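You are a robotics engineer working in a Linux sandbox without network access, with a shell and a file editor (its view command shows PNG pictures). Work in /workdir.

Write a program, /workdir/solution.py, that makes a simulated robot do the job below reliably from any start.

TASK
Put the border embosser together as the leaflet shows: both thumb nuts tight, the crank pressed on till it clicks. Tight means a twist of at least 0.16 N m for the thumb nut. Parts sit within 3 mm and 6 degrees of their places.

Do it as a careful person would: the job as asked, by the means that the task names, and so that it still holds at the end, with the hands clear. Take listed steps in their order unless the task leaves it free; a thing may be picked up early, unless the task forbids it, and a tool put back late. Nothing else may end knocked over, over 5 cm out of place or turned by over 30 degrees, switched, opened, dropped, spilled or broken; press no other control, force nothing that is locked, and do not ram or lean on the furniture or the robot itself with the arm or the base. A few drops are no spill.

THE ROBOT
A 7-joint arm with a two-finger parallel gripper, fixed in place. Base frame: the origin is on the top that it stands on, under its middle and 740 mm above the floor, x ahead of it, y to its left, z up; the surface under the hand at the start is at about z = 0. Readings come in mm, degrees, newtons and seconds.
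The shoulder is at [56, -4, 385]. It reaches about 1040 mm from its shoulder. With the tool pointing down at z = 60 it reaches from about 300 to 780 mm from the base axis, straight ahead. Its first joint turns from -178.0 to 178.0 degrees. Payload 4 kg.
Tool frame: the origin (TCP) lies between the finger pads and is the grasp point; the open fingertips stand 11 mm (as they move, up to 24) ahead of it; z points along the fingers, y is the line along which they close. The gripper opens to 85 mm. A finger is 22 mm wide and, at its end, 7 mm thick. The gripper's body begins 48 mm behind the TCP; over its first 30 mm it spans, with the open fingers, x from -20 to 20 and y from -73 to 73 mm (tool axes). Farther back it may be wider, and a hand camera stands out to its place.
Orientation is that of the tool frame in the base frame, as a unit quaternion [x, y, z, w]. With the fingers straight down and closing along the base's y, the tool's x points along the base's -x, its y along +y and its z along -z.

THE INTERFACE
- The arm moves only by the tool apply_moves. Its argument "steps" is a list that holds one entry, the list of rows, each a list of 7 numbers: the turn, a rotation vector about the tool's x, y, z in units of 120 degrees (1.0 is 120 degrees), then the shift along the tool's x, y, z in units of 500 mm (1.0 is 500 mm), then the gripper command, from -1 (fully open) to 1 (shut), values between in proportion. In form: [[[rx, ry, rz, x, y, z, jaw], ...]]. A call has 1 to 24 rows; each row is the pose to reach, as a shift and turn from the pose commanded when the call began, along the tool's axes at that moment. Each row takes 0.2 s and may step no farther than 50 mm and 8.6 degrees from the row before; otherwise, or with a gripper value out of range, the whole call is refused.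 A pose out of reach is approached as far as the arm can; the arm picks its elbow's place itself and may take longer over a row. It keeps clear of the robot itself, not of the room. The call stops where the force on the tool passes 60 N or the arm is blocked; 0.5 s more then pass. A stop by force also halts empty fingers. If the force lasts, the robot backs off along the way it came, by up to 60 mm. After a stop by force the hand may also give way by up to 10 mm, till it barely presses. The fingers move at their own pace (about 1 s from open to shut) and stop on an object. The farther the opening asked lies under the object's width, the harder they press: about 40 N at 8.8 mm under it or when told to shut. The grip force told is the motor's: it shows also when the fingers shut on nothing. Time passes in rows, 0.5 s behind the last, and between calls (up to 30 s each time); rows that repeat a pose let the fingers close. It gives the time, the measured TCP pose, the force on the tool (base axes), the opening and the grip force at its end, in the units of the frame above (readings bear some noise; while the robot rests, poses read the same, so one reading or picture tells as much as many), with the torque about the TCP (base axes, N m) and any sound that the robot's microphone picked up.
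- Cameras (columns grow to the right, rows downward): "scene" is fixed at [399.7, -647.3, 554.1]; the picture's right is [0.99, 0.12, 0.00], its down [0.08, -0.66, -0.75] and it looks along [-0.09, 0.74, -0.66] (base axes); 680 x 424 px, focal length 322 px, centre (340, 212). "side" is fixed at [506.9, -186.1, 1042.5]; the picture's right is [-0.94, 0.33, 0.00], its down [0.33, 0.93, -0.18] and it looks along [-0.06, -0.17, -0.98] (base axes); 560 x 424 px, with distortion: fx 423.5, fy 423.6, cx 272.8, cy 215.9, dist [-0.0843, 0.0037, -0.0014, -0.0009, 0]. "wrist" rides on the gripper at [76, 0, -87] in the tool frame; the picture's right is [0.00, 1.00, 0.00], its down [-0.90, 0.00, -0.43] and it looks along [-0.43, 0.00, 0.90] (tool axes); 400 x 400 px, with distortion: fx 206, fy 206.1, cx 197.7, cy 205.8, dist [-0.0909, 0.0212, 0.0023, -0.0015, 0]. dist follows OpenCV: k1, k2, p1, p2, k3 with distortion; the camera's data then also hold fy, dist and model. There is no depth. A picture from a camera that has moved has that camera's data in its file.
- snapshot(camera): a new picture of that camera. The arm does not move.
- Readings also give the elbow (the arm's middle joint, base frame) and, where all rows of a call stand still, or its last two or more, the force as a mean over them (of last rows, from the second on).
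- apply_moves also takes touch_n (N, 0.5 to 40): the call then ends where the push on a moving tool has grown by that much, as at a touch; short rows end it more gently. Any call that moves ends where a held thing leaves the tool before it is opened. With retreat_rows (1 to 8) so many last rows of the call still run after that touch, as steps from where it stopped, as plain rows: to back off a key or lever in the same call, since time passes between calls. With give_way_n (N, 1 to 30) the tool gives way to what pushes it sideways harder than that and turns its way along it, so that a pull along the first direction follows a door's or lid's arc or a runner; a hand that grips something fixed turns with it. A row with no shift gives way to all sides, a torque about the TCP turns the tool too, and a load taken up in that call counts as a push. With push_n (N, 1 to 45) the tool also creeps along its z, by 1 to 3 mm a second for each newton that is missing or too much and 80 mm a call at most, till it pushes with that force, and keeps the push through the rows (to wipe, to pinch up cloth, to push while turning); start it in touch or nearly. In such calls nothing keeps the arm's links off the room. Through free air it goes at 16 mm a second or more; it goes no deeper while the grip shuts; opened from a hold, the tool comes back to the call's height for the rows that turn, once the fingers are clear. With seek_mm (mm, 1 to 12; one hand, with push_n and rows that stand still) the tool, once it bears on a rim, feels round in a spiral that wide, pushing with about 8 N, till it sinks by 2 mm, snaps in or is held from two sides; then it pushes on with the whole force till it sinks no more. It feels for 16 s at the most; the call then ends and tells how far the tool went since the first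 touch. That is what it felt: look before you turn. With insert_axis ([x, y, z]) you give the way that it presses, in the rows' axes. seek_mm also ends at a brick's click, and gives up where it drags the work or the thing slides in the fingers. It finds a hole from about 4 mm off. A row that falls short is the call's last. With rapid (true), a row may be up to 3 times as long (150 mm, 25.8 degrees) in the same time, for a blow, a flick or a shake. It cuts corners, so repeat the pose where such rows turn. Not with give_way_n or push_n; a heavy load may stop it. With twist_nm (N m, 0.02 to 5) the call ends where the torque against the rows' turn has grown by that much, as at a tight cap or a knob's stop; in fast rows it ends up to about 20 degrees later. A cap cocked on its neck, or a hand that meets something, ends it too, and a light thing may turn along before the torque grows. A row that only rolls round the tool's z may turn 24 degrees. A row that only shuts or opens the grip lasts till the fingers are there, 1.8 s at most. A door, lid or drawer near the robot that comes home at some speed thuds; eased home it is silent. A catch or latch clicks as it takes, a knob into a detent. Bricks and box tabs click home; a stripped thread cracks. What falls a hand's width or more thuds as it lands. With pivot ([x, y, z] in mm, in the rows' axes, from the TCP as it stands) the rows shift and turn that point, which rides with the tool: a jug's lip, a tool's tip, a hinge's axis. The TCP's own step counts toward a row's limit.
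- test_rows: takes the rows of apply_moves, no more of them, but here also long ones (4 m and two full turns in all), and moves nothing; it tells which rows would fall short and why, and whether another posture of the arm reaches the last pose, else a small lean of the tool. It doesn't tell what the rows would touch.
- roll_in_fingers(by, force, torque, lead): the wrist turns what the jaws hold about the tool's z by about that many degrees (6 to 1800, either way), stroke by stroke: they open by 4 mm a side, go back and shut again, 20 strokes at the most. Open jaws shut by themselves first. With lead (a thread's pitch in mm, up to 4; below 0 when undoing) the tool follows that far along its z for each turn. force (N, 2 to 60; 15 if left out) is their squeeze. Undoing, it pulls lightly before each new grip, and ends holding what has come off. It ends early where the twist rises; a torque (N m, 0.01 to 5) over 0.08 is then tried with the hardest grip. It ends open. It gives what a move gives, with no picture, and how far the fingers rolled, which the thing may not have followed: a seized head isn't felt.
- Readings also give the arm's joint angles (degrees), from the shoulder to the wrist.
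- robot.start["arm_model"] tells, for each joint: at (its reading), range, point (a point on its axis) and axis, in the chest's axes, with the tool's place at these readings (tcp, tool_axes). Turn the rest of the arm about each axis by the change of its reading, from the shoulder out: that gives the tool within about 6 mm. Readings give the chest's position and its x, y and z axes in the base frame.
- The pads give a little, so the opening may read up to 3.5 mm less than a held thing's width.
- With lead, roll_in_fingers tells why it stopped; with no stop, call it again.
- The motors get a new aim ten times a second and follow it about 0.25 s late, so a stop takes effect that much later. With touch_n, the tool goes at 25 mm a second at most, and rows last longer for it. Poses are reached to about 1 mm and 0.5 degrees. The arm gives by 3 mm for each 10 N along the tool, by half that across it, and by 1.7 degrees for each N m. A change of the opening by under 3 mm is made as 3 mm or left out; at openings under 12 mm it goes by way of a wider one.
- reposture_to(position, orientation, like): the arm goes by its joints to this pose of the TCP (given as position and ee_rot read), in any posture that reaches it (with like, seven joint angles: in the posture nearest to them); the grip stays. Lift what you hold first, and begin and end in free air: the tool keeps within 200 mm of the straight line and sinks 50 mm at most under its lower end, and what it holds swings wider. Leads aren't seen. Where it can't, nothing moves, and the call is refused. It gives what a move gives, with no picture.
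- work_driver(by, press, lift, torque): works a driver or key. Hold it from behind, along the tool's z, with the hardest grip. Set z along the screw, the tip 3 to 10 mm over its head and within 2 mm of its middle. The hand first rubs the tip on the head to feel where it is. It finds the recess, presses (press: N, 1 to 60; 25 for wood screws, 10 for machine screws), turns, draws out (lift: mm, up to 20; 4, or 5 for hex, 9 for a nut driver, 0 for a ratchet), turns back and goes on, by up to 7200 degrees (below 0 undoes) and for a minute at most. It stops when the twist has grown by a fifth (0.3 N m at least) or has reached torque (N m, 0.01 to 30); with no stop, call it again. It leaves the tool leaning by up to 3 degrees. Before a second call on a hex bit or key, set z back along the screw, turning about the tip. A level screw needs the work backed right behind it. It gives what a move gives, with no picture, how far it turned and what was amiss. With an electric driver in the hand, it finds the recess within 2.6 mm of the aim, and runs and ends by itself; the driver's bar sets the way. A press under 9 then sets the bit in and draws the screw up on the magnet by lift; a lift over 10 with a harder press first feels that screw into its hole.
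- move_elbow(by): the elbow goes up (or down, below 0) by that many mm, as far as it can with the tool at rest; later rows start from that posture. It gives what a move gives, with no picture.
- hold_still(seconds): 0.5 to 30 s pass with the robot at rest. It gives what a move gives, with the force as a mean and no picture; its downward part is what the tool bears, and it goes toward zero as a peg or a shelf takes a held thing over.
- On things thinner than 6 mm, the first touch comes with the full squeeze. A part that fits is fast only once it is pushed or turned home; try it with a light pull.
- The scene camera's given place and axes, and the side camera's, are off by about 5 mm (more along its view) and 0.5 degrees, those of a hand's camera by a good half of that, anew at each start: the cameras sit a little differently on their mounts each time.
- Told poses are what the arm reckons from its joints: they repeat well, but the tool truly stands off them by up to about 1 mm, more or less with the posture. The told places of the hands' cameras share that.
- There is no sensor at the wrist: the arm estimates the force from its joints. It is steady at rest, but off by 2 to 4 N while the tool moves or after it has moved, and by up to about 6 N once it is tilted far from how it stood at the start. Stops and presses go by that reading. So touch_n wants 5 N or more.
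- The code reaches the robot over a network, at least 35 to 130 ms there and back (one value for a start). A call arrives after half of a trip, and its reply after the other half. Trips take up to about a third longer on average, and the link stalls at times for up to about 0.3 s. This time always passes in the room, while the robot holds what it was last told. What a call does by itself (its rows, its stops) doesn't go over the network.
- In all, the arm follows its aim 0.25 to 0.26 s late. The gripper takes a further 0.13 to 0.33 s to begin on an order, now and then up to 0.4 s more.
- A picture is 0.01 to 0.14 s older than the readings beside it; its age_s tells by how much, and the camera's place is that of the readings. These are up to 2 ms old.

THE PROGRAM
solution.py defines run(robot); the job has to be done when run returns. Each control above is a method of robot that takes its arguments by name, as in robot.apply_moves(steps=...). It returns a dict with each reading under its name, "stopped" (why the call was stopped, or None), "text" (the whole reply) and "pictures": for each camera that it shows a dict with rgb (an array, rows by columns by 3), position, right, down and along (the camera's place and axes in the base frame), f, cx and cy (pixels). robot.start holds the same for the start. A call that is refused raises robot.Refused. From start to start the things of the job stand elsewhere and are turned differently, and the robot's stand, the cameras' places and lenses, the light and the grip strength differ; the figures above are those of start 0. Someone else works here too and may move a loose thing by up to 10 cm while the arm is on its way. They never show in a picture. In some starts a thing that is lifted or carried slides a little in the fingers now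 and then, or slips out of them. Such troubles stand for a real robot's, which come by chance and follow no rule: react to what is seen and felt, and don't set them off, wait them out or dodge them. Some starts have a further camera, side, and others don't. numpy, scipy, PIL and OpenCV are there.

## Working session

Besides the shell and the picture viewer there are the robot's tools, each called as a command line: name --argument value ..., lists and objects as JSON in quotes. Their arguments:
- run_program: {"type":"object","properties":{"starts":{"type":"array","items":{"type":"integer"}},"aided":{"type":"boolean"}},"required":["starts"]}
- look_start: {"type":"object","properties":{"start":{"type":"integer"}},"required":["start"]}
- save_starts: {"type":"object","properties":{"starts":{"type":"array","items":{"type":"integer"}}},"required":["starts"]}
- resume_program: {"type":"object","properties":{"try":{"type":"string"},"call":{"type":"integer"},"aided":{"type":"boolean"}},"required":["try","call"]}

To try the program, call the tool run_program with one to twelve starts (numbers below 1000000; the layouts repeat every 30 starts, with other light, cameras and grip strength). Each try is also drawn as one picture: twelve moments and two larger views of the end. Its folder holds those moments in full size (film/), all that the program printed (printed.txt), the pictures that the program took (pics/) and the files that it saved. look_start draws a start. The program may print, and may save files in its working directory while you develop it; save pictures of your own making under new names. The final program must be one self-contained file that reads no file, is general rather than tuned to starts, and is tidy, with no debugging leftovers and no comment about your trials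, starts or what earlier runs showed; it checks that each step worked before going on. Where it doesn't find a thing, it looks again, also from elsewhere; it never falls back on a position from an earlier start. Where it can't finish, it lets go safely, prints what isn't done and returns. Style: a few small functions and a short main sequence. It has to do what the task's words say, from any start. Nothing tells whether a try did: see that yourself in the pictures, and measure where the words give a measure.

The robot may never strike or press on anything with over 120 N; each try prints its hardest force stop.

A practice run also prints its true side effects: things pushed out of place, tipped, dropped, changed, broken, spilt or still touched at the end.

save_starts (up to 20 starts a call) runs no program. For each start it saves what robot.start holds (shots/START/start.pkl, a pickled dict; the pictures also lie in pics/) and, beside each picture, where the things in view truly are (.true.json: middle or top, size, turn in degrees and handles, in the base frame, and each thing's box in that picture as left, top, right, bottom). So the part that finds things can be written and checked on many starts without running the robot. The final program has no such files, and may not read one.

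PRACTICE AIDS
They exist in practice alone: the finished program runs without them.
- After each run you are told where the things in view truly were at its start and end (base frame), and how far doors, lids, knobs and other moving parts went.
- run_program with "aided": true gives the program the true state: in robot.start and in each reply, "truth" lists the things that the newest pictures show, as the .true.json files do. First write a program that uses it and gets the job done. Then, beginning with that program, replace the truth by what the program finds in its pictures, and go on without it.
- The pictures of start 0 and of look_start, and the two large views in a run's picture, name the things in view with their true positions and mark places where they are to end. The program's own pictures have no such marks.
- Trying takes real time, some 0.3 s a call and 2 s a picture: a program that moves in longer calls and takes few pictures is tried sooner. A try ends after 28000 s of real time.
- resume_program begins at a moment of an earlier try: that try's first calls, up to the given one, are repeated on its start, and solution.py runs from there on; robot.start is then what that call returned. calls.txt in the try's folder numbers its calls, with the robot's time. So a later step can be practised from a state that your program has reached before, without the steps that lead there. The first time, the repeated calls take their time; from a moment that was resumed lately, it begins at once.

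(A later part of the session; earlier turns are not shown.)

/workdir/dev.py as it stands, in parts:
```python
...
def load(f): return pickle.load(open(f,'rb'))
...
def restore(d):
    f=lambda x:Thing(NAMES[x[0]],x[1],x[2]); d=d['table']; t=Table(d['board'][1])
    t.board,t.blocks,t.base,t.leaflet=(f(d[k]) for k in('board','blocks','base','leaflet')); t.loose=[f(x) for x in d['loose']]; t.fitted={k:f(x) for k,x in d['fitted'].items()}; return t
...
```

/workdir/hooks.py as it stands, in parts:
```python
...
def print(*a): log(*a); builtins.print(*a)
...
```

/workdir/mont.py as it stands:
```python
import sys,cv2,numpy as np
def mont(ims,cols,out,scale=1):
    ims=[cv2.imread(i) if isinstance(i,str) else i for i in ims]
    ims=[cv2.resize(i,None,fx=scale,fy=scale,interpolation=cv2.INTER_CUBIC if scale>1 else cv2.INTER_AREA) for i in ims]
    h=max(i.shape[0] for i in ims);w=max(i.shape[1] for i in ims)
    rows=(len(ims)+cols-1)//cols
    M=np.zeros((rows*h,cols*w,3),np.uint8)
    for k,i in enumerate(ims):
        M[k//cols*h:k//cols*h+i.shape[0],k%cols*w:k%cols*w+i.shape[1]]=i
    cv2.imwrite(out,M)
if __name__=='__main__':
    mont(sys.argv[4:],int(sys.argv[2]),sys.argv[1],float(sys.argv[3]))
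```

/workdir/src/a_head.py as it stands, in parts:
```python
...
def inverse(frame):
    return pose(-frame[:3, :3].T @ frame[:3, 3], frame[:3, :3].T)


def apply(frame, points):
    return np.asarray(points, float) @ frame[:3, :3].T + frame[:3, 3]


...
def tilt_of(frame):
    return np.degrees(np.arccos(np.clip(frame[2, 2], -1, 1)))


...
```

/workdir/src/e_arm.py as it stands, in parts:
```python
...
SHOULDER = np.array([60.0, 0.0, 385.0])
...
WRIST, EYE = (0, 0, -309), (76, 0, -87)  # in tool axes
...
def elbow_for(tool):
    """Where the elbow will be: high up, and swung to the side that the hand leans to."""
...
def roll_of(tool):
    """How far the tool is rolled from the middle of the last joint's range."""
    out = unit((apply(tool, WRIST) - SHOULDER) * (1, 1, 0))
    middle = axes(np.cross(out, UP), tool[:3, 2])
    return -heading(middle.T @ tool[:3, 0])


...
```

```bash
cd /workdir && python3 lg.py runs/029_start121 | cut -c1-200 | head -70
```

```text
===== runs/029_start121
  #71 review SLEEVE [251.8 37.9 23.2] t0 s0.28 [err [2.1 79.1 0.2] t0]
  #79 review SLEEVE [455.3 -250.9 15.2] t0 s-0.00 [err [206.9 -208.7 -7.8] t0] REJECTED
  #87 review SLEEVE [395.6 -250.3 15.2] t0 s-0.02 [err [147.2 -208.4 -7.8] t0] REJECTED
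  stock: CRANK [-7.5 -214.2 5.9] t88 s0.54 GUIDE [553.6 -236.9 1.9] t86 s0.43 SLEEVE [251.8 37.9 23.2] t0 s0.28 MISSING ['spacer sleeve'] 
S0  #103 {} the held thing left the tool{}
  #105 FAILED in put: the bush did not get to its place; pos [458.7 -229.5 92.2] op 13.2
  #115 sits False [0.4 -0. -0.1] s-0.33 raised -0.32 [err [93.2 100.2 8.4] t0] base 0.62
  #155 GONE BUSH [97.5 -163.6 8.4] t0 s0.49 [err [-75.1 -13.3 0.4] t0]
  #155 GONE GUIDE [553.8 -234.8 1.9] t86 s0.43 [err [300.2 -274.3 -24.1] t0]
  #163 review GUIDE [214.7 -244.7 22. ] t178 s-0.13 [err [-38.9 -284.3 -4. ] t0] REJECTED
  #171 review GUIDE [-228.7 -197.6 10. ] t90 s0.05 [err [27.7 -237.5 -16. ] t0] REJECTED
  #173 review GUIDE [431.1 -278.4 18. ] t0 s0.00 [err [177.5 -317.9 -8. ] t0] REJECTED
  stock: CRANK [-7.4 -214.3 5.9] t88 s0.54 SLEEVE [250.9 38.7 23.2] t0 s0.28 MISSING ['strip guide'] 
S4  #350 review GUIDE [-216.8 -197. 10. ] t90 s0.09 [err [39.2 -237.7 -16. ] t0] REJECTED
  #358 review GUIDE [452.1 -248.2 17.3] t176 s0.05 [err [198.3 -286.8 -8.7] t0] REJECTED
  stock: CRANK [-7.1 -214. 5.9] t88 s0.54 SLEEVE [251.9 38.4 23.2] t0 s0.28 MISSING ['strip guide'] 
S5  #433 review GUIDE [464.8 -261.8 18. ] t0 s0.00 [err [210.4 -301. -8. ] t0] REJECTED
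  stock: CRANK [-6.6 -215.2 5.9] t88 s0.54 SLEEVE [251.4 38.2 23.2] t0 s0.28 MISSING ['strip guide'] 
  #481 review GUIDE [-239.7 -195.8 10. ] t90 s0.11 [err [-238.9 -223.8 -24. ] t0] REJECTED
  #483 review GUIDE [512.6 -239.4 18. ] t0 s0.00 [err [258.4 -278.7 -8. ] t0] REJECTED
  #485 review GUIDE [549.2 -252.1 18. ] t0 s0.00 [err [295. -291.5 -8. ] t0] REJECTED
  #487 review GUIDE [471.2 -261.7 18. ] t0 s0.00 [err [217. -301. -8.] t0] REJECTED
  #489 review GUIDE [451.2 -261.7 18. ] t0 s0.00 [err [197. -301.1 -8. ] t0] REJECTED
  stock: CRANK [-6.8 -214.9 5.9] t88 s0.54 SLEEVE [251.3 38.4 23.2] t0 s0.28 MISSING ['strip guide'] 
  #537 review GUIDE [-300.6 -195.7 10. ] t90 s0.10 [err [-299.4 -226.7 -24. ] t0] REJECTED
  stock: CRANK [-7.3 -214. 5.9] t88 s0.54 SLEEVE [252.5 37.5 23.2] t0 s0.28 MISSING ['strip guide'] 
  #537 FAILED in locate: no strip guide was found; pos [209.7 -456.8 144.4] op 85.2
  #545 sits False [0.7 -1.7 -0.7] s-0.14 raised -0.23 [err [0.5 -58. 0. ] t0] base 0.56
  #593 review GUIDE [-284.8 -195.5 10. ] t90 s0.04 [err [-283.4 -226.8 -24. ] t0] REJECTED
  #601 review GUIDE [322.1 -264.9 18. ] t0 s-0.07 [err [69. -302.5 -8. ] t0] REJECTED
  #609 review GUIDE [299.7 -264.8 18. ] t0 s-0.03 [err [46.6 -302.5 -8. ] t0] REJECTED
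  #617 review GUIDE [383.4 -248.6 2. ] t90 s0.04 [err [130.2 -285.7 -24. ] t0] REJECTED
  #625 review GUIDE [-232.9 -195.8 10. ] t90 s0.05 [err [-231.6 -226.7 -24. ] t0] REJECTED
  stock: CRANK [-7.5 -214. 5.9] t88 s0.54 SLEEVE [252.6 37.2 23.2] t0 s0.28 MISSING ['strip guide'] 
  #665 BASE True 1 s0.50 [1.1 1.1] -0.5 [(array([-0.9, -1. ]), np.float64(0.1))]
  #667 review GUIDE [461.3 -260.8 18. ] t0 s0.00 [err [207. -300.2 -8. ] t0] REJECTED
  #669 review GUIDE [570.4 -261.3 18. ] t0 s0.00 [err [316. -300.8 -8. ] t0] REJECTED
  stock: CRANK [-6.7 -215.1 5.9] t88 s0.54 SLEEVE [251.2 38.3 23.2] t0 s0.28 MISSING ['strip guide'] 
  #717 review GUIDE [439.8 -251. -2. ] t90 s-0.01 [err [186. -289.9 -28. ] t0] REJECTED
  #725 review GUIDE [-211.5 -196.6 10. ] t90 s0.06 [err [-210.4 -226.4 -24. ] t0] REJECTED
  #733 review GUIDE [179.8 -245.1 2. ] t90 s-0.19 [err [-74. -284.8 -24. ] t0] REJECTED
  #741 review GUIDE [-216.4 -196.5 10. ] t90 s0.08 [err [-215.3 -226.3 -24. ] t0] REJECTED
  #749 review GUIDE [455.6 -254.6 17.7] t164 s0.21 [err [201.9 -293.4 -8.3] t0] REJECTED
  stock: CRANK [-7.2 -213.9 5.9] t88 s0.54 SLEEVE [251.7 38.6 23.2] t0 s0.28 MISSING ['strip guide'] 
  #749 FAILED in locate: no strip guide was found; pos [877.5 -420. 115.1] op 85.2
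  #757 sits False [2.2 -0.8 -0.7] s-0.07 raised -0.19 [err [0.5 -58. 0. ] t0] base 0.56
  #805 review GUIDE [441.3 -248.9 18. ] t180 s-0.03 [err [187.3 -288.1 -8. ] t0] REJECTED
  #813 review GUIDE [-224.1 -197. 10. ] t90 s0.08 [err [-223.1 -226.5 -24. ] t0] REJECTED
  #821 review GUIDE [455.7 -250.1 -2. ] t90 s-0.02 [err [201.7 -289.3 -28. ] t0] REJECTED
  #829 review GUIDE [172.7 -245. 2. ] t90 s-0.19 [err [-81.3 -284.8 -24. ] t0] REJECTED
  stock: CRANK [-7. -214. 5.9] t88 s0.54 SLEEVE [251.7 38.7 23.2] t0 s0.28 MISSING ['strip guide'] 
  #877 review GUIDE [174.3 -245.5 2. ] t90 s-0.15 [err [-79.6 -285.3 -24. ] t0] REJECTED
  #879 review GUIDE [521.6 -223.7 18. ] t0 s0.00 [err [267.6 -262.7 -8. ] t0] REJECTED
  #887 review GUIDE [449.5 -250.2 18. ] t0 s-0.05 [err [195.5 -289.3 -8. ] t0] REJECTED
  #889 review GUIDE [577.6 -243.8 2. ] t90 s0.24 [err [323.6 -282.7 -24. ] t0]
  stock: CRANK [-7. -213.9 5.9] t88 s0.54 SLEEVE [251.7 38.7 23.2] t0 s0.28 GUIDE [577.6 -243.8 2. ] t90 s0.24 MISSING ['strip guide'] 
  #891 review GUIDE [589.8 -243.9 2. ] t90 s0.24 [err [335.8 -282.8 -24. ] t0]
  NO PLAN GUIDE [589.8 -243.9 2. ] t90 s0.24 [err [335.8 -282.8 -24. ] t0]
  #891 FAILED in advance: there is no way to take the strip guide; pos [876.2 -418.7 115.6] op 85.2
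  #899 sits False [1.8 -0.9 -0.6] s-0.08 raised -0.17 [err [0.4 -57.9 0. ] t0] base 0.56
  #939 GONE GUIDE [589.7 -244.4 2. ] t90 s0.24 [err [335.8 -282.8 -24. ] t0]
  #947 review GUIDE [-301.7 -196.5 10. ] t90 s0.11 [err [-300.7 -226.7 -24. ] t0] REJECTED
  #949 review GUIDE [434.4 -279.6 18. ] t0 s0.00 [err [180.7 -318.4 -8. ] t0] REJECTED
  #957 review GUIDE [-300.4 -196.8 10. ] t90 s0.09 [err [-299.4 -227. -24. ] t0] REJECTED
  stock: CRANK [-7.1 -213.8 5.9] t88 s0.54 SLEEVE [251.9 38.5 23.2] t0 s0.28 MISSING ['strip guide'] 
  stock: CRANK [-7.1 -213.8 5.9] t88 s0.54 SLEEVE [252.4 38.1 23.2] t0 s0.28 GUIDE [439.1 -266. -0.5] t74 s0.43 MISSING [] 
  #1005 review GUIDE [458.7 -252.2 17.4] t174 s0.07 [err [205. -290.1 -8.6] t0] REJECTED
  #1055 review GUIDE [-245.3 -195.4 10. ] t90 s0.06 [err [-244.1 -226.5 -24. ] t0] REJECTED
  #1063 review GUIDE [-299. -195.1 10. ] t90 s0.10 [err [-297.8 -226.6 -24. ] t0] REJECTED
```

```bash
cd /workdir && python3 lg.py runs/029_start138 | cut -c1-200 | head -60
```

```text
===== runs/029_start138
  stock: BUSH [98.4 -177.6 9.6] t3 s0.47 MISSING ['thumb nut'] 
S1  #125 FAILED in pick: the fingers did not close on the bush; pos [729.3 192.3 41.2] op 12.8
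  #135 sits False [0.5 0.1 -0. ] s-0.36 raised -0.34 [err [-30.4 0. -0.7] t0] base 0.59
S3  #217 {} the held thing left the tool{}
  #217 FAILED in travel: the arm was stopped on its way; pos [647.6 -8.1 158.5] op 21.1
  #227 sits False [1. -1. -0.1] s-0.31 raised -0.36 [err [-167.3 228.2 41.4] t90] base 0.58
  #267 GONE BUSH [-304.8 38.2 8.4] t0 s0.43 [err [-1.3 -67.7 0.4] t0]
  stock: MISSING ['brass roller', 'thumb nut'] 
  stock: MISSING ['brass roller', 'thumb nut'] 
  stock: MISSING ['brass roller', 'thumb nut'] 
  #347 FAILED in locate: no brass roller was found; pos [794.5 119.5 201.8] op 85.1
  #355 sits False [-1.5 0.5 -0. ] s-0.35 raised -0.35 [err [-167.2 228.1 41.4] t90] base 0.60
  stock: MISSING ['brass roller', 'thumb nut'] 
  stock: MISSING ['brass roller', 'thumb nut'] 
  stock: MISSING ['brass roller', 'thumb nut'] 
  #475 FAILED in locate: no brass roller was found; pos [776.1 121.3 203.1] op 85.1
  #483 sits False [-0.7 -0.2 -0. ] s-0.35 raised -0.36 [err [-167.1 228.1 41.4] t90] base 0.60
  stock: MISSING ['brass roller', 'thumb nut'] 
  stock: MISSING ['brass roller', 'thumb nut'] 
  stock: MISSING ['brass roller', 'thumb nut'] 
  #603 FAILED in locate: no brass roller was found; pos [770.8 120.2 202.2] op 85.1
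  #611 sits False [-1.2 -0.2 -0. ] s-0.35 raised -0.35 [err [-167.1 228. 41.4] t90] base 0.60
  stock: MISSING ['brass roller', 'thumb nut'] 
  stock: MISSING ['brass roller', 'thumb nut'] 
  stock: MISSING ['brass roller', 'thumb nut'] 
  stock: MISSING ['brass roller', 'thumb nut'] 
  #771 FAILED in locate: no brass roller was found; pos [756.2 122.9 202.2] op 85.1
  #779 sits False [-1.2 0.3 0. ] s-0.34 raised -0.35 [err [-167.3 228.1 41.4] t90] base 0.60
  #828 review NUT [508. -251.2 6. ] t90 s-0.20 [err [-524. 69.6 -1. ] t0] REJECTED
  stock: MISSING ['brass roller', 'thumb nut'] 
  stock: MISSING ['brass roller', 'thumb nut'] 
  stock: MISSING ['brass roller', 'thumb nut'] 
  #909 FAILED in locate: no brass roller was found; pos [788.3 91.2 203. ] op 85.1
  #917 sits False [-1.6 -0. 0. ] s-0.34 raised -0.35 [err [-167.2 228.1 41.4] t90] base 0.60
  #965 review NUT [165.4 27.3 7. ] t0 s0.05 [err [-181.5 -209.1 -0. ] t0] REJECTED
  stock: MISSING ['brass roller', 'thumb nut'] 
  stock: MISSING ['brass roller', 'thumb nut'] 
  stock: MISSING ['brass roller', 'thumb nut'] 
  #1045 FAILED in locate: no brass roller was found; pos [765.7 129.9 202.4] op 85.1
  #1053 sits False [-1.3 0.5 0.1] s-0.34 raised -0.35 [err [-167. 228. 41.4] t90] base 0.60
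  stock: MISSING ['brass roller', 'thumb nut'] 
  stock: MISSING ['brass roller', 'thumb nut'] 
  stock: MISSING ['brass roller', 'thumb nut'] 
  #1173 FAILED in locate: no brass roller was found; pos [787.4 121.7 204.4] op 85.1
  #1181 sits False [-0.3 -1.6 -0.1] s-0.34 raised -0.35 [err [-167.2 228.3 41.4] t90] base 0.58
  stock: MISSING ['brass roller', 'thumb nut'] 
  stock: MISSING ['brass roller', 'thumb nut'] 
  stock: MISSING ['brass roller', 'thumb nut'] 
  #1301 FAILED in locate: no brass roller was found; pos [797.9 159. 202.6] op 85.1
  #1309 sits False [0.9 -1. -0.1] s-0.32 raised -0.36 [err [-167.2 228.2 41.4] t90] base 0.57
  stock: MISSING ['brass roller', 'thumb nut'] 
  stock: MISSING ['brass roller', 'thumb nut'] 
  stock: MISSING ['brass roller', 'thumb nut'] 
  stock: MISSING ['brass roller', 'thumb nut'] 
  #1469 FAILED in locate: no brass roller was found; pos [776.2 114.4 205.4] op 85.1
  #1477 sits False [0.2 -2. -0.1] s-0.34 raised -0.35 [err [-167.2 228.2 40.6] t90] base 0.58
  stock: MISSING ['brass roller', 'thumb nut'] 
  stock: MISSING ['brass roller', 'thumb nut'] 
  stock: MISSING ['brass roller', 'thumb nut'] 
```

View /workdir/runs/029_start138/film.png

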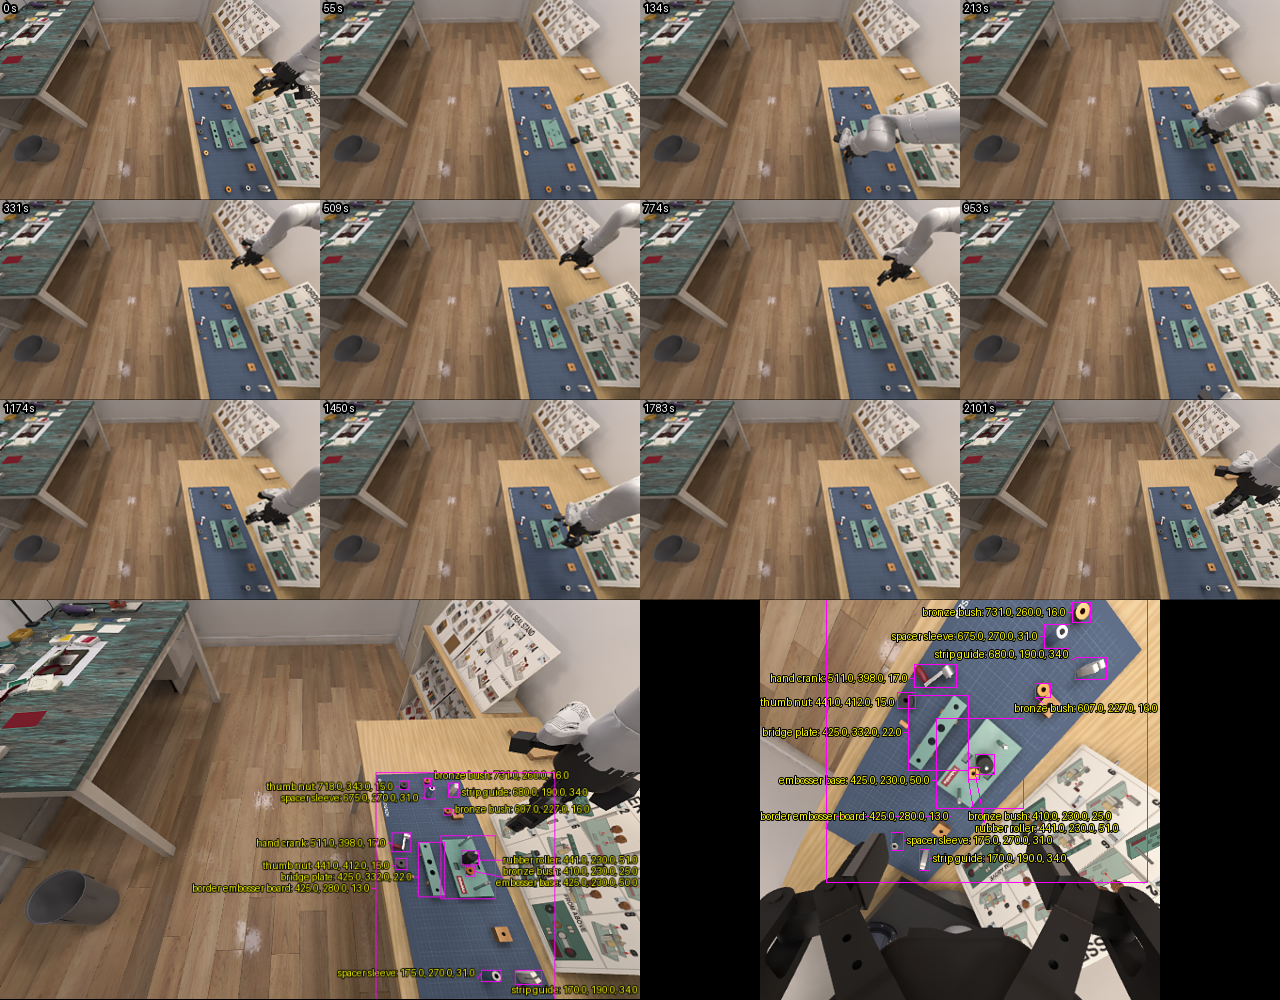

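```bash
cd /workdir && cat d29.py; python3 d29.py runs/029_start121 30 64 a; ls runs/029_start121/ | head -30 | tr '\n' ' '
```

```text
from dev import *
V=views_of(sys.argv[1],int(sys.argv[2]),int(sys.argv[3]))[:12]
for v in V: print(v.n,[(t['centre'],t['tilt']) for t in v.d['truth'] if sys.argv[4] in t['name']])
sheet(V,4,380)
30 [([576.0, -152.0, 51.0], 0), ([225.0, -270.0, 31.0], 0), ([725.0, -270.0, 31.0], 0), ([475.0, -332.0, 22.0], 0), ([468.0, -444.0, 13.0], 90), ([475.0, -280.0, 13.0], 0), ([475.0, -230.0, 50.0], 0)]
34 [([576.0, -152.0, 51.0], 0), ([225.0, -270.0, 31.0], 0), ([725.0, -270.0, 31.0], 0), ([475.0, -332.0, 22.0], 0), ([468.0, -444.0, 13.0], 90), ([475.0, -280.0, 13.0], 0), ([475.0, -230.0, 50.0], 0)]
38 [([576.0, -152.0, 51.0], 0), ([225.0, -270.0, 31.0], 0), ([725.0, -270.0, 31.0], 0), ([475.0, -332.0, 22.0], 0), ([468.0, -444.0, 13.0], 90), ([475.0, -280.0, 13.0], 0), ([475.0, -230.0, 50.0], 0)]
42 [([576.0, -152.0, 51.0], 0), ([225.0, -270.0, 31.0], 0), ([725.0, -270.0, 31.0], 0), ([475.0, -332.0, 22.0], 0), ([468.0, -444.0, 13.0], 90), ([475.0, -230.0, 50.0], 0), ([475.0, -280.0, 13.0], 0)]
47 [([576.0, -152.0, 51.0], 0), ([225.0, -270.0, 31.0], 0), ([725.0, -270.0, 31.0], 0), ([475.0, -332.0, 22.0], 0), ([468.0, -444.0, 13.0], 90), ([523.0, 38.0, 133.0], 0), ([475.0, -230.0, 50.0], 0)]
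51 [([576.0, -152.0, 51.0], 0), ([225.0, -270.0, 31.0], 0), ([725.0, -270.0, 31.0], 0), ([475.0, -332.0, 22.0], 0), ([468.0, -444.0, 13.0], 90), ([475.0, -230.0, 50.0], 0), ([475.0, -280.0, 13.0], 0)]
55 [([576.0, -152.0, 51.0], 0), ([225.0, -270.0, 31.0], 0), ([725.0, -270.0, 31.0], 0), ([475.0, -332.0, 22.0], 0), ([468.0, -444.0, 13.0], 90), ([475.0, -230.0, 50.0], 0), ([475.0, -280.0, 13.0], 0)]
59 [([576.0, -152.0, 51.0], 0), ([225.0, -270.0, 31.0], 0), ([725.0, -270.0, 31.0], 0), ([475.0, -332.0, 22.0], 0), ([468.0, -444.0, 13.0], 90), ([475.0, -230.0, 50.0], 0), ([475.0, -280.0, 13.0], 0)]
63 [([576.0, -152.0, 51.0], 0), ([225.0, -270.0, 31.0], 0), ([725.0, -270.0, 31.0], 0), ([475.0, -332.0, 22.0], 0), ([468.0, -444.0, 13.0], 90), ([475.0, -230.0, 50.0], 0), ([475.0, -280.0, 13.0], 0)]
calls.txt film film.png log.txt pics printed.txt s0022.pk s0087.pk s0115.pk s0205.pk s0237.pk s0270.pk s0302.pk s0391.pk s0433.pk s0489.pk s0545.pk s0625.pk s0669.pk s0757.pk s0829.pk s0899.pk s0957.pk s1005.pk s1079.pk s1121.pk s1177.pk s1265.pk s1323.pk s1387.pk 
```

View /workdir/v/a.png

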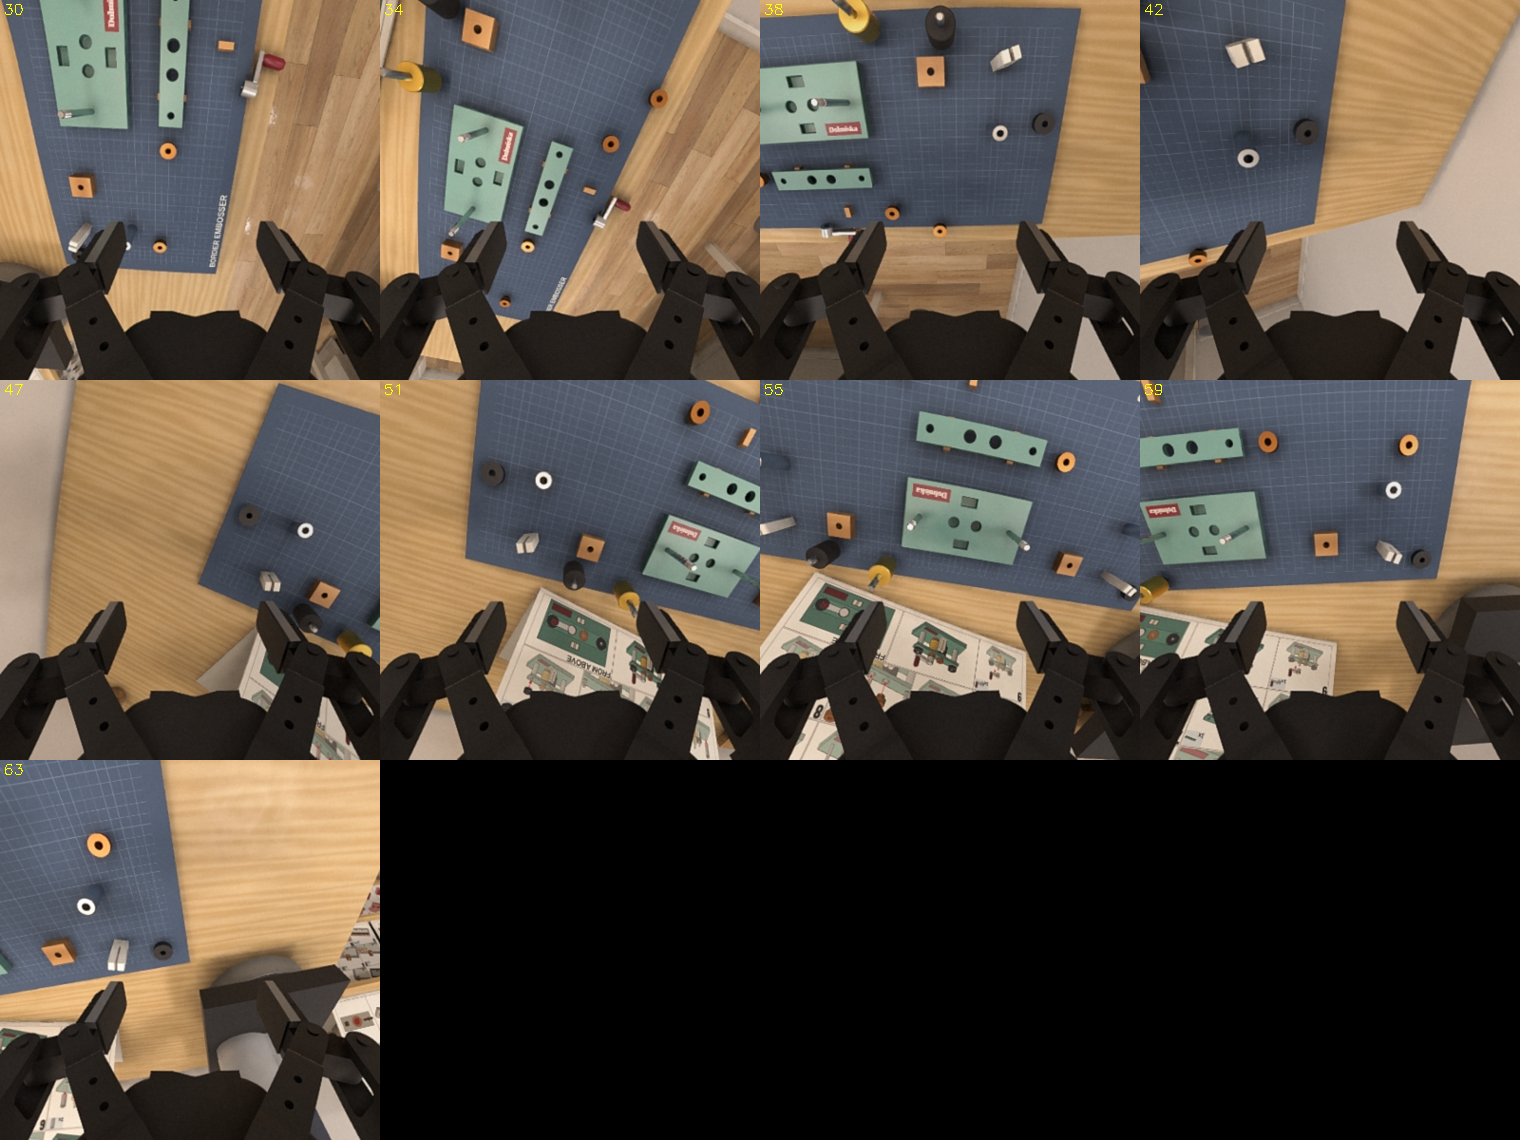

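```bash
cd /workdir && tail -n 14 runs/029_start121/log.txt | cut -c1-260; echo; tail -n 16 runs/029_start138/log.txt | cut -c1-260; grep -n "picked\|plan \|review BRASS" runs/029_start138/log.txt | sed -n 8,14p | cut -c1-200
```

```text
  stock: CRANK [  -7.9 -205.2    5.9] t88 s0.54; NUT [-345.9   61.5    7.5] t0 s0.47; NUT [356.7 -33.1   7. ] t0 s0.44; SLEEVE [-277.6  -35.4   23.8] t0 s0.52; SLEEVE [283.2  35.6  23.2] t0 s0.28; SLEEVE [280.3 -40.1  23.3] t0 s0.49; BUSH [ 194.6 -145.     8.4
#2065 t2504 cpu543 == stock 
  #2105 BASE True 3 s0.28 [-0.3 -0.9] -0.4 [(array([1.7, 1.6]), np.float64(-0.2))]
  #2113 review GUIDE [ 258.  -225.8   19.4] t177 s-0.13 [err [ -48.5 -284.5   -6.6] t0] REJECTED
  #2121 review GUIDE [ 582.3 -230.6   18. ] t180 s0.02 [err [ 211.7 -288.1   -8. ] t0] REJECTED
  stock: CRANK [  -6.8 -196.5    5.9] t88 s0.54; NUT [-386.3   58.6    7.5] t0 s0.47; NUT [398.9 -29.4   7. ] t0 s0.44; SLEEVE [-309.3  -34.4   23.8] t0 s0.52; SLEEVE [316.3  36.3  23.2] t0 s0.28; SLEEVE [313.7 -36.4  23.3] t0 s0.49; BUSH [ 218.8 -137.7    8.4
  #2121 FAILED in locate: no strip guide was found; pos [ 889.2 -408.   118.3] op 85.2
  #2129 BASE False 2 s0.21 [0. 0.] -0.1 [(array([1.7, 1.6]), np.float64(-0.2))]
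  #2141 BASE False 3 s0.20 [0. 0.] -0.1 [(array([1.7, 1.6]), np.float64(-0.2))]
  #2153 BASE False 3 s0.16 [0. 0.] -0.1 [(array([1.7, 1.6]), np.float64(-0.2))]
  #2165 FAILED in check_base: the base was lost from sight; pos [ 545.6 -236.4  239.7] op 85.2
The embosser is not finished: the base was lost from sight
  #2169 reposture_to {}  {} F [-0.7, -1.2, -0.2]
#2169 t2622 cpu558 end

  #1789 BASE False 3 s-0.03 [0. 0.] 0.0 [(array([ -4.6, -11.8]), np.float64(0.2))]
  stock: PLATE [  -4.2 -157.2    8.4] t0 s1.00; GUIDE [-286.8   43.7   15.5] t0 s0.50; CRANK [ -98.8 -252.1    5.1] t90 s0.49; GUIDE [277.   45.7  15.5] t0 s0.47; SLEEVE [-280.7  -70.2   13.9] t0 s0.46; SLEEVE [272.2 -68.   13.9] t0 s0.43; BUSH [-205.8   -9.4 
#1789 t1970 cpu362 == stock 
  #1829 BASE False 3 s0.05 [0. 0.] 0.0 []
  stock: PLATE [  -4.2 -157.2    8.4] t0 s1.00; GUIDE [-286.8   43.7   15.5] t0 s0.50; CRANK [ -98.8 -252.1    5.1] t90 s0.49; GUIDE [277.   45.7  15.5] t0 s0.47; SLEEVE [-280.7  -70.2   13.9] t0 s0.46; SLEEVE [272.2 -68.   13.9] t0 s0.43; BUSH [-205.8   -9.4 
#1829 t2012 cpu368 == stock 
  #1869 BASE False 3 s-0.05 [0. 0.] 0.0 [(array([ -4.6, -11.8]), np.float64(0.2))]
  stock: PLATE [  -4.2 -157.2    8.4] t0 s1.00; GUIDE [-286.8   43.7   15.5] t0 s0.50; CRANK [ -98.8 -252.1    5.1] t90 s0.49; GUIDE [277.   45.7  15.5] t0 s0.47; SLEEVE [-280.7  -70.2   13.9] t0 s0.46; SLEEVE [272.2 -68.   13.9] t0 s0.43; BUSH [-205.8   -9.4 
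  #1869 FAILED in locate: no brass roller was found; pos [806.7 126.4 204.7] op 85.1
  #1877 BASE False 2 s0.06 [0. 0.] 0.0 [(array([ -4.6, -11.8]), np.float64(0.2))]
  #1889 BASE False 3 s0.11 [0. 0.] 0.0 [(array([ -4.6, -11.8]), np.float64(0.2))]
  #1901 BASE False 3 s0.10 [0. 0.] 0.0 [(array([ -4.6, -11.8]), np.float64(0.2))]
  #1913 FAILED in check_base: the base was lost from sight; pos [439.6 279.4 223.7] op 85.1
The embosser is not finished: the base was lost from sight
  #1917 reposture_to {}  {} F [-1.1, 0.0, -0.1]
#1917 t2101 cpu378 end
33:  #207 review BRASS [-221.6  239.6   35. ] t0 s0.39 [err [-0.1 -0.2 -0. ] t0] 
34:  plan seat cost 1.6 w30 tip [ 2.   0.  27.5] lean 7/7 gaps 4.5/7
35:  #214 picked off [0.1 0.  0.7] op 30.1 24.3
```

```bash
cd /workdir && python3 lg.py runs/029_start1{20,23,24,25,26,27,36,40,42,43} | cut -c1-170
```

```text
===== runs/029_start120
  #65 review SLEEVE [518.2 -261.2 15.2] t0 s0.00 [err [268.1 -221.4 -7.8] t0] REJECTED
  #73 review SLEEVE [470.4 -249.4 15.2] t0 s0.04 [err [220.3 -209.6 -7.8] t0] REJECTED
  stock: MISSING ['spacer sleeve'] 
S4  #209 review GUIDE [-254.8 39.4 27.8] t0 s0.57 [err [-0. -0.6 1.8] t0]
S6  stock: MISSING [] 
S13  plan stage [-0.5 -176. 0. ] t0 cost 13.3 w14 tip [41. 4. 23.5] lean 48/42 gaps 7/7
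 #650 t1292 cpu113 end
===== runs/029_start123
  stock: MISSING [] 
S13  plan stage [9. -140.5 0. ] t0 cost 15.6 w14 tip [41. 2. 27.5] lean 34/56 gaps 7/7
 #609 t1233 cpu126 end
===== runs/029_start124
  stock: NUT [120.1 -29.2 9.4] t3 s0.52 SLEEVE [250.4 -41.5 24.3] t1 s0.51 NUT [190.8 -195. 9.9] t1 s0.51 MISSING [] 
S4  plan seat cost 5.3 w20 tip [-0. -2. 27.5] lean 21/21 gaps 4.5/7
S13  NO PLAN CRANK [-169.5 -200.6 5.6] t94 s0.55 [err [-0.2 0.3 0.6] t90]
  #529 FAILED in advance: there is no way to take the hand crank; pos [589.9 463.6 123.5] op 85.2
  #537 sits False [1. 0.5 -0.1] s-0.26 raised -0.28 [err [-203.2 -201.1 101. ] t90] base 0.48
  plan stage [103.4 -111. 16.1] t90 cost 28.3 w14 tip [41. 2. 36.5] lean 28/31 gaps 7/7
  plan stage [9. -140.5 0. ] t0 cost 14.6 w14 tip [41. 2. 27.5] lean 34/56 gaps 7/7
  #608 held change [-0.4 0.1 -1.6] -0.2 [err [0.4 0.7 1.6] t0]
 #640 t1310 cpu120 end
===== runs/029_start125
  stock: MISSING [] 
S3  #174 review GUIDE [-255.5 40.3 27.9] t0 s0.56 [err [0.7 0.6 1.9] t0]
S8  #349 held change [0.1 0.2 -1.3] 0.0 [err [0. 0.6 1.7] t0]
S13  plan stage [190.6 -163.2 19.2] t90 cost 22.3 w14 tip [41. -1. 33.5] lean 15/15 gaps 7/7
  #546 {} the held thing left the tool{}
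  #548 FAILED in put: the hand crank did not get to its place; pos [131.1 422.7 64.6] op 3.9
  #558 sits False [0.7 1.9 -0.1] s-0.25 raised -0.26 [err [150.5 -212.5 101. ] t90] base 0.46
  stock: MISSING [] 
  plan stage [240.4 -138.6 19.3] t90 cost 22.4 w14 tip [41. -1. 33.5] lean 16/16 gaps 7/7
  #619 held change [0. 0.4 -1.1] -0.2 [err [0.6 -0. 2.1] t90]
  #630 review CRANK [221.1 -161.4 7.4] t104 s0.54 [err [-1.7 0.8 -1.6] t90]
  plan stage [9. -140.5 0. ] t0 cost 22.2 w14 tip [41. 2. 24.5] lean 48/56 gaps 2.5/2.5
  #643 held change [-0.1 -0.1 -0.2] -0.1 [err [1.6 0.9 -0.4] t14]
 #699 t1374 cpu131 end
===== runs/029_start126
  stock: NUT [84.1 -180.9 8.2] t7 s0.39 BUSH [132. -209.9 2.4] t60 s0.46 MISSING [] 
S5  #268 held change [0.2 0.4 -0.2] 0.1 [err [-0.8 -1.6 0.3] t1]
S8  #368 {'push_n': 12} it sank and bears again, or is held from two sides{'': [-0.6, 0.7, -4.7]}
S10  plan stage [220. -120. -0.] t0 cost 2.7 w22 tip [-2. 0. 8.5] lean 32/28 gaps 7/7
S13  plan stage [-0.5 -150. 0. ] t0 cost 14.8 w14 tip [41. 3. 25.5] lean 41/49 gaps 7/7
  #604 review CRANK [16.5 -160.7 23.1] t0 s0.48 [err [0.3 -1.8 0.1] t0]
  #617 held change [-0.3 -0.4 -1.5] -0.1 [err [0.5 -0.8 1.6] t0]
 #649 t1273 cpu135 end
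===== runs/029_start127
  stock: MISSING [] 
S4  plan seat cost 5.3 w20 tip [-0. -2. 27.5] lean 21/21 gaps 4.5/7
S8  #345 {'push_n': 12} it sank and bears again, or is held from two sides{'': [-1.2, -0.4, -8.2]}
S9  #380 {'push_n': 12} it sank and bears again, or is held from two sides{'': [-0.7, -1.4, -7.2]}
S10  #415 {'push_n': 12} it sank and bears again, or is held from two sides{'': [-1.5, -1.5, -7.7]}
S13  plan stage [9. -140.5 0. ] t0 cost 15.8 w14 tip [41. 2. 27.5] lean 34/56 gaps 7/7
  #540 ELBOW [594. 21.7 557.3] [138.5, 63.9, 65.5, 133.7, 59.2, -28.9, 49.5]
  #541 ELBOW [594. 21.7 557.3] [138.4, 63.9, 65.4, 133.7, 59.2, -28.8, 49.4]
  #543 ELBOW [591.3 20.6 560.1] [138.1, 63.4, 65.2, 133.7, 59.6, -28.9, 49.4]
  #544 {'touch_n': 8} the arm was blocked (forearm on something outside){'the forearm leant on something, up to 63 N': ''}
  #545 {'touch_n': 8} the arm was blocked (forearm on something outside){'the forearm leant on something, up to 68 N': ''}
  #545 FAILED in pick: the fingers met something above the hand crank; pos [159.9 433.1 56.6] op 28.4
  #555 sits False [-1.1 1.5 -0.2] s-0.17 raised -0.19 [err [179.4 -174.4 97. ] t90] base 0.42
  plan stage [-0.5 -150. 0. ] t0 cost 16.0 w14 tip [41. 3. 22.5] lean 41/49 gaps 4.5/4.5
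  #581 held change [-0.4 -0. -0.4] -0.0 [err [-0.4 -0.5 -1.7] t1]
 #639 t1333 cpu116 end
===== runs/029_start136
  stock: GUIDE [539.4 -263.7 1.5] t78 s0.38 BUSH [90.5 -210.1 2.4] t60 s0.37 MISSING [] 
S5  #246 review GUIDE [536.2 -285.5 18. ] t0 s0.04 [err [32.7 429.4 -8. ] t0] REJECTED
  stock: BUSH [90. -209.4 2.4] t60 s0.37 MISSING [] 
S10  plan stage [110. -150. 0.] t0 cost 2.6 w22 tip [-2. 0. 8.5] lean 32/28 gaps 7/7
S13  plan stage [9. -140.5 0. ] t0 cost 15.6 w14 tip [41. 2. 27.5] lean 34/56 gaps 7/7
 #686 t1323 cpu142 end
===== runs/029_start140
  stock: BUSH [19.3 -144.4 10.4] t8 s0.53 MISSING [] 
S1  #102 review BUSH [19.2 -143.4 8.4] t0 s0.46 [err [0.3 -1.1 -0.6] t9]
  #119 {'push_n': 12} it sank and bears again, or is held from two sides{'': [-0.4, -0.6, -6.1]}
S5  plan stage [140. -110. -0.] t0 cost 1.3 w12 tip [3. 0. 25.5] lean 14/14 gaps 7/7
S10  #438 {'push_n': 12} it sank and bears again, or is held from two sides{'': [-2.2, 0.5, -7.6]}
S11  #473 {'push_n': 12} it sank and bears again, or is held from two sides{'': [-2.4, -1.2, -5.2]}
S13  plan stage [204.8 -143.2 11.3] t90 cost 18.1 w14 tip [41. -2. 33.5] lean 7/7 gaps 7/7
  plan stage [-0.5 -150. 0. ] t0 cost 14.6 w14 tip [41. 4. 23.5] lean 48/42 gaps 7/7
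  #627 held change [-0.1 -0.6 -1.1] -0.1 [err [0.8 1.3 2. ] t0]
 #659 t1371 cpu130 end
===== runs/029_start142
  stock: MISSING [] 
S7  #319 held change [0.2 -0.4 12.2] -0.1 [err [0.3 1.1 -4.2] t0]
  #320 lower True [-0.1 0. -3.7]
S13  plan stage [9. -140.5 0. ] t0 cost 16.2 w14 tip [41. 1. 31.5] lean 27/63 gaps 7/7
 #607 t1215 cpu114 end
===== runs/029_start143
  stock: BUSH [75.1 -193. 10.3] t1 s0.51 SLEEVE [-250. -38.6 24.5] t1 s0.51 BUSH [-86.5 -207.1 2.4] t60 s0.45 MISSING [] 
S4  #220 held change [-0.4 -0.3 -0.8] 0.2 [err [-0.6 0.6 1.6] t0]
S5  #252 held change [-0.1 -0.3 -1.2] 0.2 [err [-0.7 -0.1 1.8] t1]
S9  #371 review CRANK [177.3 -182.3 10.8] t88 s0.52 [err [-0.3 1.2 1.8] t90]
S10  plan stage [-90. -160. -0.] t0 cost 4.0 w22 tip [-2. 0. 9.5] lean 18/42 gaps 7/7
S11  #469 {} the held thing left the tool{}
  #469 FAILED in travel: the arm was stopped on its way; pos [511.6 -41.8 132.3] op 19.2
  #479 sits False [2.9 0.4 0.3] s-0.33 raised -0.32 [err [-29.1 24.9 78.7] t0] base 0.51
  stock: CRANK [178.7 -181.2 10.8] t88 s0.52 MISSING [] 
  #540 held change [-0.3 -0.2 1.6] 0.2 [err [0. 0.7 2. ] t0]
S13  plan stage [-0.5 -150. 0. ] t0 cost 14.9 w14 tip [41. 3. 25.5] lean 41/49 gaps 7/7
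  #666 {} the held thing left the tool{}
  #666 FAILED in travel: the arm was stopped on its way; pos [533.5 74.2 111. ] op 10.8
  #676 sits False [0.7 -0.3 0. ] s-0.25 raised -0.29 [err [-101.3 -84.3 97. ] t90] base 0.51
  stock: MISSING [] 
  plan stage [-0.5 -176. 0. ] t0 cost 15.8 w14 tip [41. -3. 25.5] lean 41/49 gaps 4.5/7
  #760 FAILED in put: the hand crank did not get to its place; pos [453.1 14.9 142.3] op 14.3
  #770 sits False [0.4 -0.3 -0.1] s-0.30 raised -0.32 [err [-48.3 -60.9 80. ] t29] base 0.49
  stock: CRANK [43.6 -77.8 27.3] t26 s0.47 MISSING [] 
  #839 held change [-0.3 0.3 -1.1] 0.0 [err [2.3 -1.1 4.1] t6]
 #871 t1581 cpu164 end
```

```bash
cd /workdir; sed -n '/fill_seat 13/,$p' runs/029_start127/log.txt | cut -c1-220 | head -24; grep -n "^ *53[5-9]\|^ *54[0-6]" runs/029_start127/calls.txt | cut -c1-220; grep -l "forearm\|leant" runs/0*/log.txt
```

```text
#529 t1138 cpu101 == fill_seat 13
  #537 review CRANK [ 215.2 -175.2    8.5] t90 s0.53 [err [-0.8  0.9 -0.5] t90] 
  plan stage [   9.  -140.5    0. ] t0 cost 15.8 w14 tip [41.   2.  27.5] lean 34/56 gaps 7/7
  #540 ELBOW [594.   21.7 557.3] [138.5, 63.9, 65.5, 133.7, 59.2, -28.9, 49.5]
  #541 ELBOW [594.   21.7 557.3] [138.4, 63.9, 65.4, 133.7, 59.2, -28.8, 49.4]
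  #543 ELBOW [591.3  20.6 560.1] [138.1, 63.4, 65.2, 133.7, 59.6, -28.9, 49.4]
  #544 ELBOW [594.4   3.7 527.1] [136.5, 68.3, 62.0, 133.0, 50.9, -31.6, 53.3]
  #544 apply_moves {'touch_n': 8} stopped in row 5: the arm was blocked (forearm on something outside); the commanded pose i {'the forearm leant on something, up to 63 N': ''} F [0.0, 0.6, 0.2]
  #545 ELBOW [589.1 -15.2 497. ] [134.0, 72.7, 56.2, 131.7, 39.8, -32.7, 59.7]
  #545 apply_moves {'touch_n': 8} stopped in row 5: the arm was blocked (forearm on something outside); the commanded pose i {'the forearm leant on something, up to 68 N': ''} F [0.6, 0.2, 0.7]
  #545 FAILED in pick: the fingers met something above the hand crank; pos [159.9 433.1  56.6] op 28.4
  #546 ELBOW [589.1 -15.2 497. ] [134.0, 72.7, 56.3, 131.7, 39.9, -32.6, 59.7]
  #555 sits False [-1.1  1.5 -0.2] s-0.17 raised -0.19  [err [ 179.4 -174.4   97. ] t90] base 0.42
  #563 review CRANK [ 213.7 -175.1    8.5] t90 s0.51 [err [ 0.2  0.7 -0.5] t90] 
  plan stage [  -0.5 -150.     0. ] t0 cost 16.0 w14 tip [41.   3.  22.5] lean 41/49 gaps 4.5/4.5
  #572 picked off [-0.1  0.   0.2] op 14.8 27.7
  #581 held change [-0.4 -0.  -0.4] -0.0  [err [-0.4 -0.5 -1.7] t1]
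  #582 lower True [ 0.6  0.8 -1.3]
  #586 reposture_to {}  {} F [1.5, 0.5, 0.2]
  #594 review CRANK [  14.8 -160.6   23.2] t0 s0.49 [err [1.  0.2 0.2] t0] 
  plan seat cost 1.5 w20 tip [0.  0.  1.5] lean 0/0 gaps 7/7
  #601 picked off [0.4 0.  0.5] op 20.0 29.6
  #607 held change [-0.3 -0.4 -1.4] -0.1  [err [0.3 1.1 1.4] t0]
  #608 lower True [0.2 0.3 1.3]
535:535 1144.5 s apply_moves
536:536 1145.6 s hold_still
537:537 1145.7 s snapshot
538:538 1152.5 s test_rows
539:539 1157.9 s apply_moves
540:540 1159.8 s apply_moves
541:541 1160.9 s hold_still
542:542 1161.0 s snapshot
543:543 1162.7 s apply_moves
544:544 1165.7 s apply_moves
545:545 1168.9 s apply_moves
546:546 1169.7 s apply_moves
runs/020_start22/log.txt
runs/029_start127/log.txt
```

```bash
cd /workdir && cat > d36.py <<'E'
from dev import *
run=sys.argv[1]
for f in sorted(glob.glob(run+'/v*.pk')):
    n=int(f[-7:-3])
    if int(sys.argv[2])<=n<=int(sys.argv[3]):
        d=load(f); W=restore(d['state']); tool=d['pose']; B=inverse(W.board.pose)
        print(n,'tcp',apply(B,tool[:3,3]),'lean %.0f'%(180-tilt_of(tool)),'wrist',apply(B,apply(tool,WRIST)),'elbow pred',apply(B,elbow_for(tool)),'shoulder',apply(B,SHOULDER),'roll %.0f'%roll_of(tool),'span %.0f'%np.linalg.norm(apply(tool,WRIST)-SHOULDER))
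E
python3 d36.py runs/029_start127 525 585; ls runs/029_start127/film
```

```text
525 tcp [ 51.78  47.66 186.89] lean 0 wrist [ 52.19  46.38 495.89] elbow pred [182.63 159.95 757.96] shoulder [315.17 280.65 377.03] roll -54 span 372
529 tcp [ 31.8  -39.95 188.19] lean 0 wrist [ 31.25 -38.64 497.19] elbow pred [166.29 116.02 734.77] shoulder [315.17 280.65 377.03] roll -61 span 444
533 tcp [ 182.25 -138.21  120.13] lean 0 wrist [ 181.75 -139.51  429.13] elbow pred [231.86  18.54 695.78] shoulder [315.17 280.65 377.03] roll -55 span 444
537 tcp [ 208.17 -223.6   120.34] lean 0 wrist [ 208.01 -222.97  429.34] elbow pred [250.89 -19.79 664.87] shoulder [315.17 280.65 377.03] roll -61 span 518
542 tcp [ 214.55 -145.7   115.14] lean 34 wrist [345.29 -30.61 370.37] elbow pred [526.44  12.33 623.22] shoulder [315.17 280.65 377.03] roll 124 span 313
551 tcp [ 79.28  16.87 216.5 ] lean 0 wrist [ 80.25  17.79 525.49] elbow pred [212.65 165.63 768.83] shoulder [315.17 280.65 377.03] roll 87 span 383
555 tcp [ 14.7  -44.95 215.19] lean 0 wrist [ 13.49 -44.46 524.18] elbow pred [167.89 124.45 739.19] shoulder [315.17 280.65 377.03] roll 88 span 467
559 tcp [ 243.45 -135.79  118.04] lean 0 wrist [ 243.72 -138.3   427.03] elbow pred [270.85  14.35 700.09] shoulder [315.17 280.65 377.03] roll 87 span 428
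563 tcp [ 223.97 -224.    119.04] lean 0 wrist [ 223.36 -223.3   428.04] elbow pred [259.28 -20.93 665.43] shoulder [315.17 280.65 377.03] roll 88 span 515
567 tcp [ 211.43 -146.47  677.24] lean 41 wrist [363.74 -10.37 909.09] elbow pred [456.24 257.06 772.99] shoulder [315.17 280.65 377.03] roll 124 span 608
581 tcp [  46.07 -151.95   46.6 ] lean 49 wrist [162.42  50.67 248.8 ] elbow pred [ 80.72 -27.87 541.64] shoulder [315.17 280.65 377.03] roll 3 span 304
00_0s.png
01_43s.png
02_107s.png
03_152s.png
04_214s.png
05_296s.png
06_368s.png
07_509s.png
08_742s.png
09_959s.png
10_1137s.png
11_1333s.png
```

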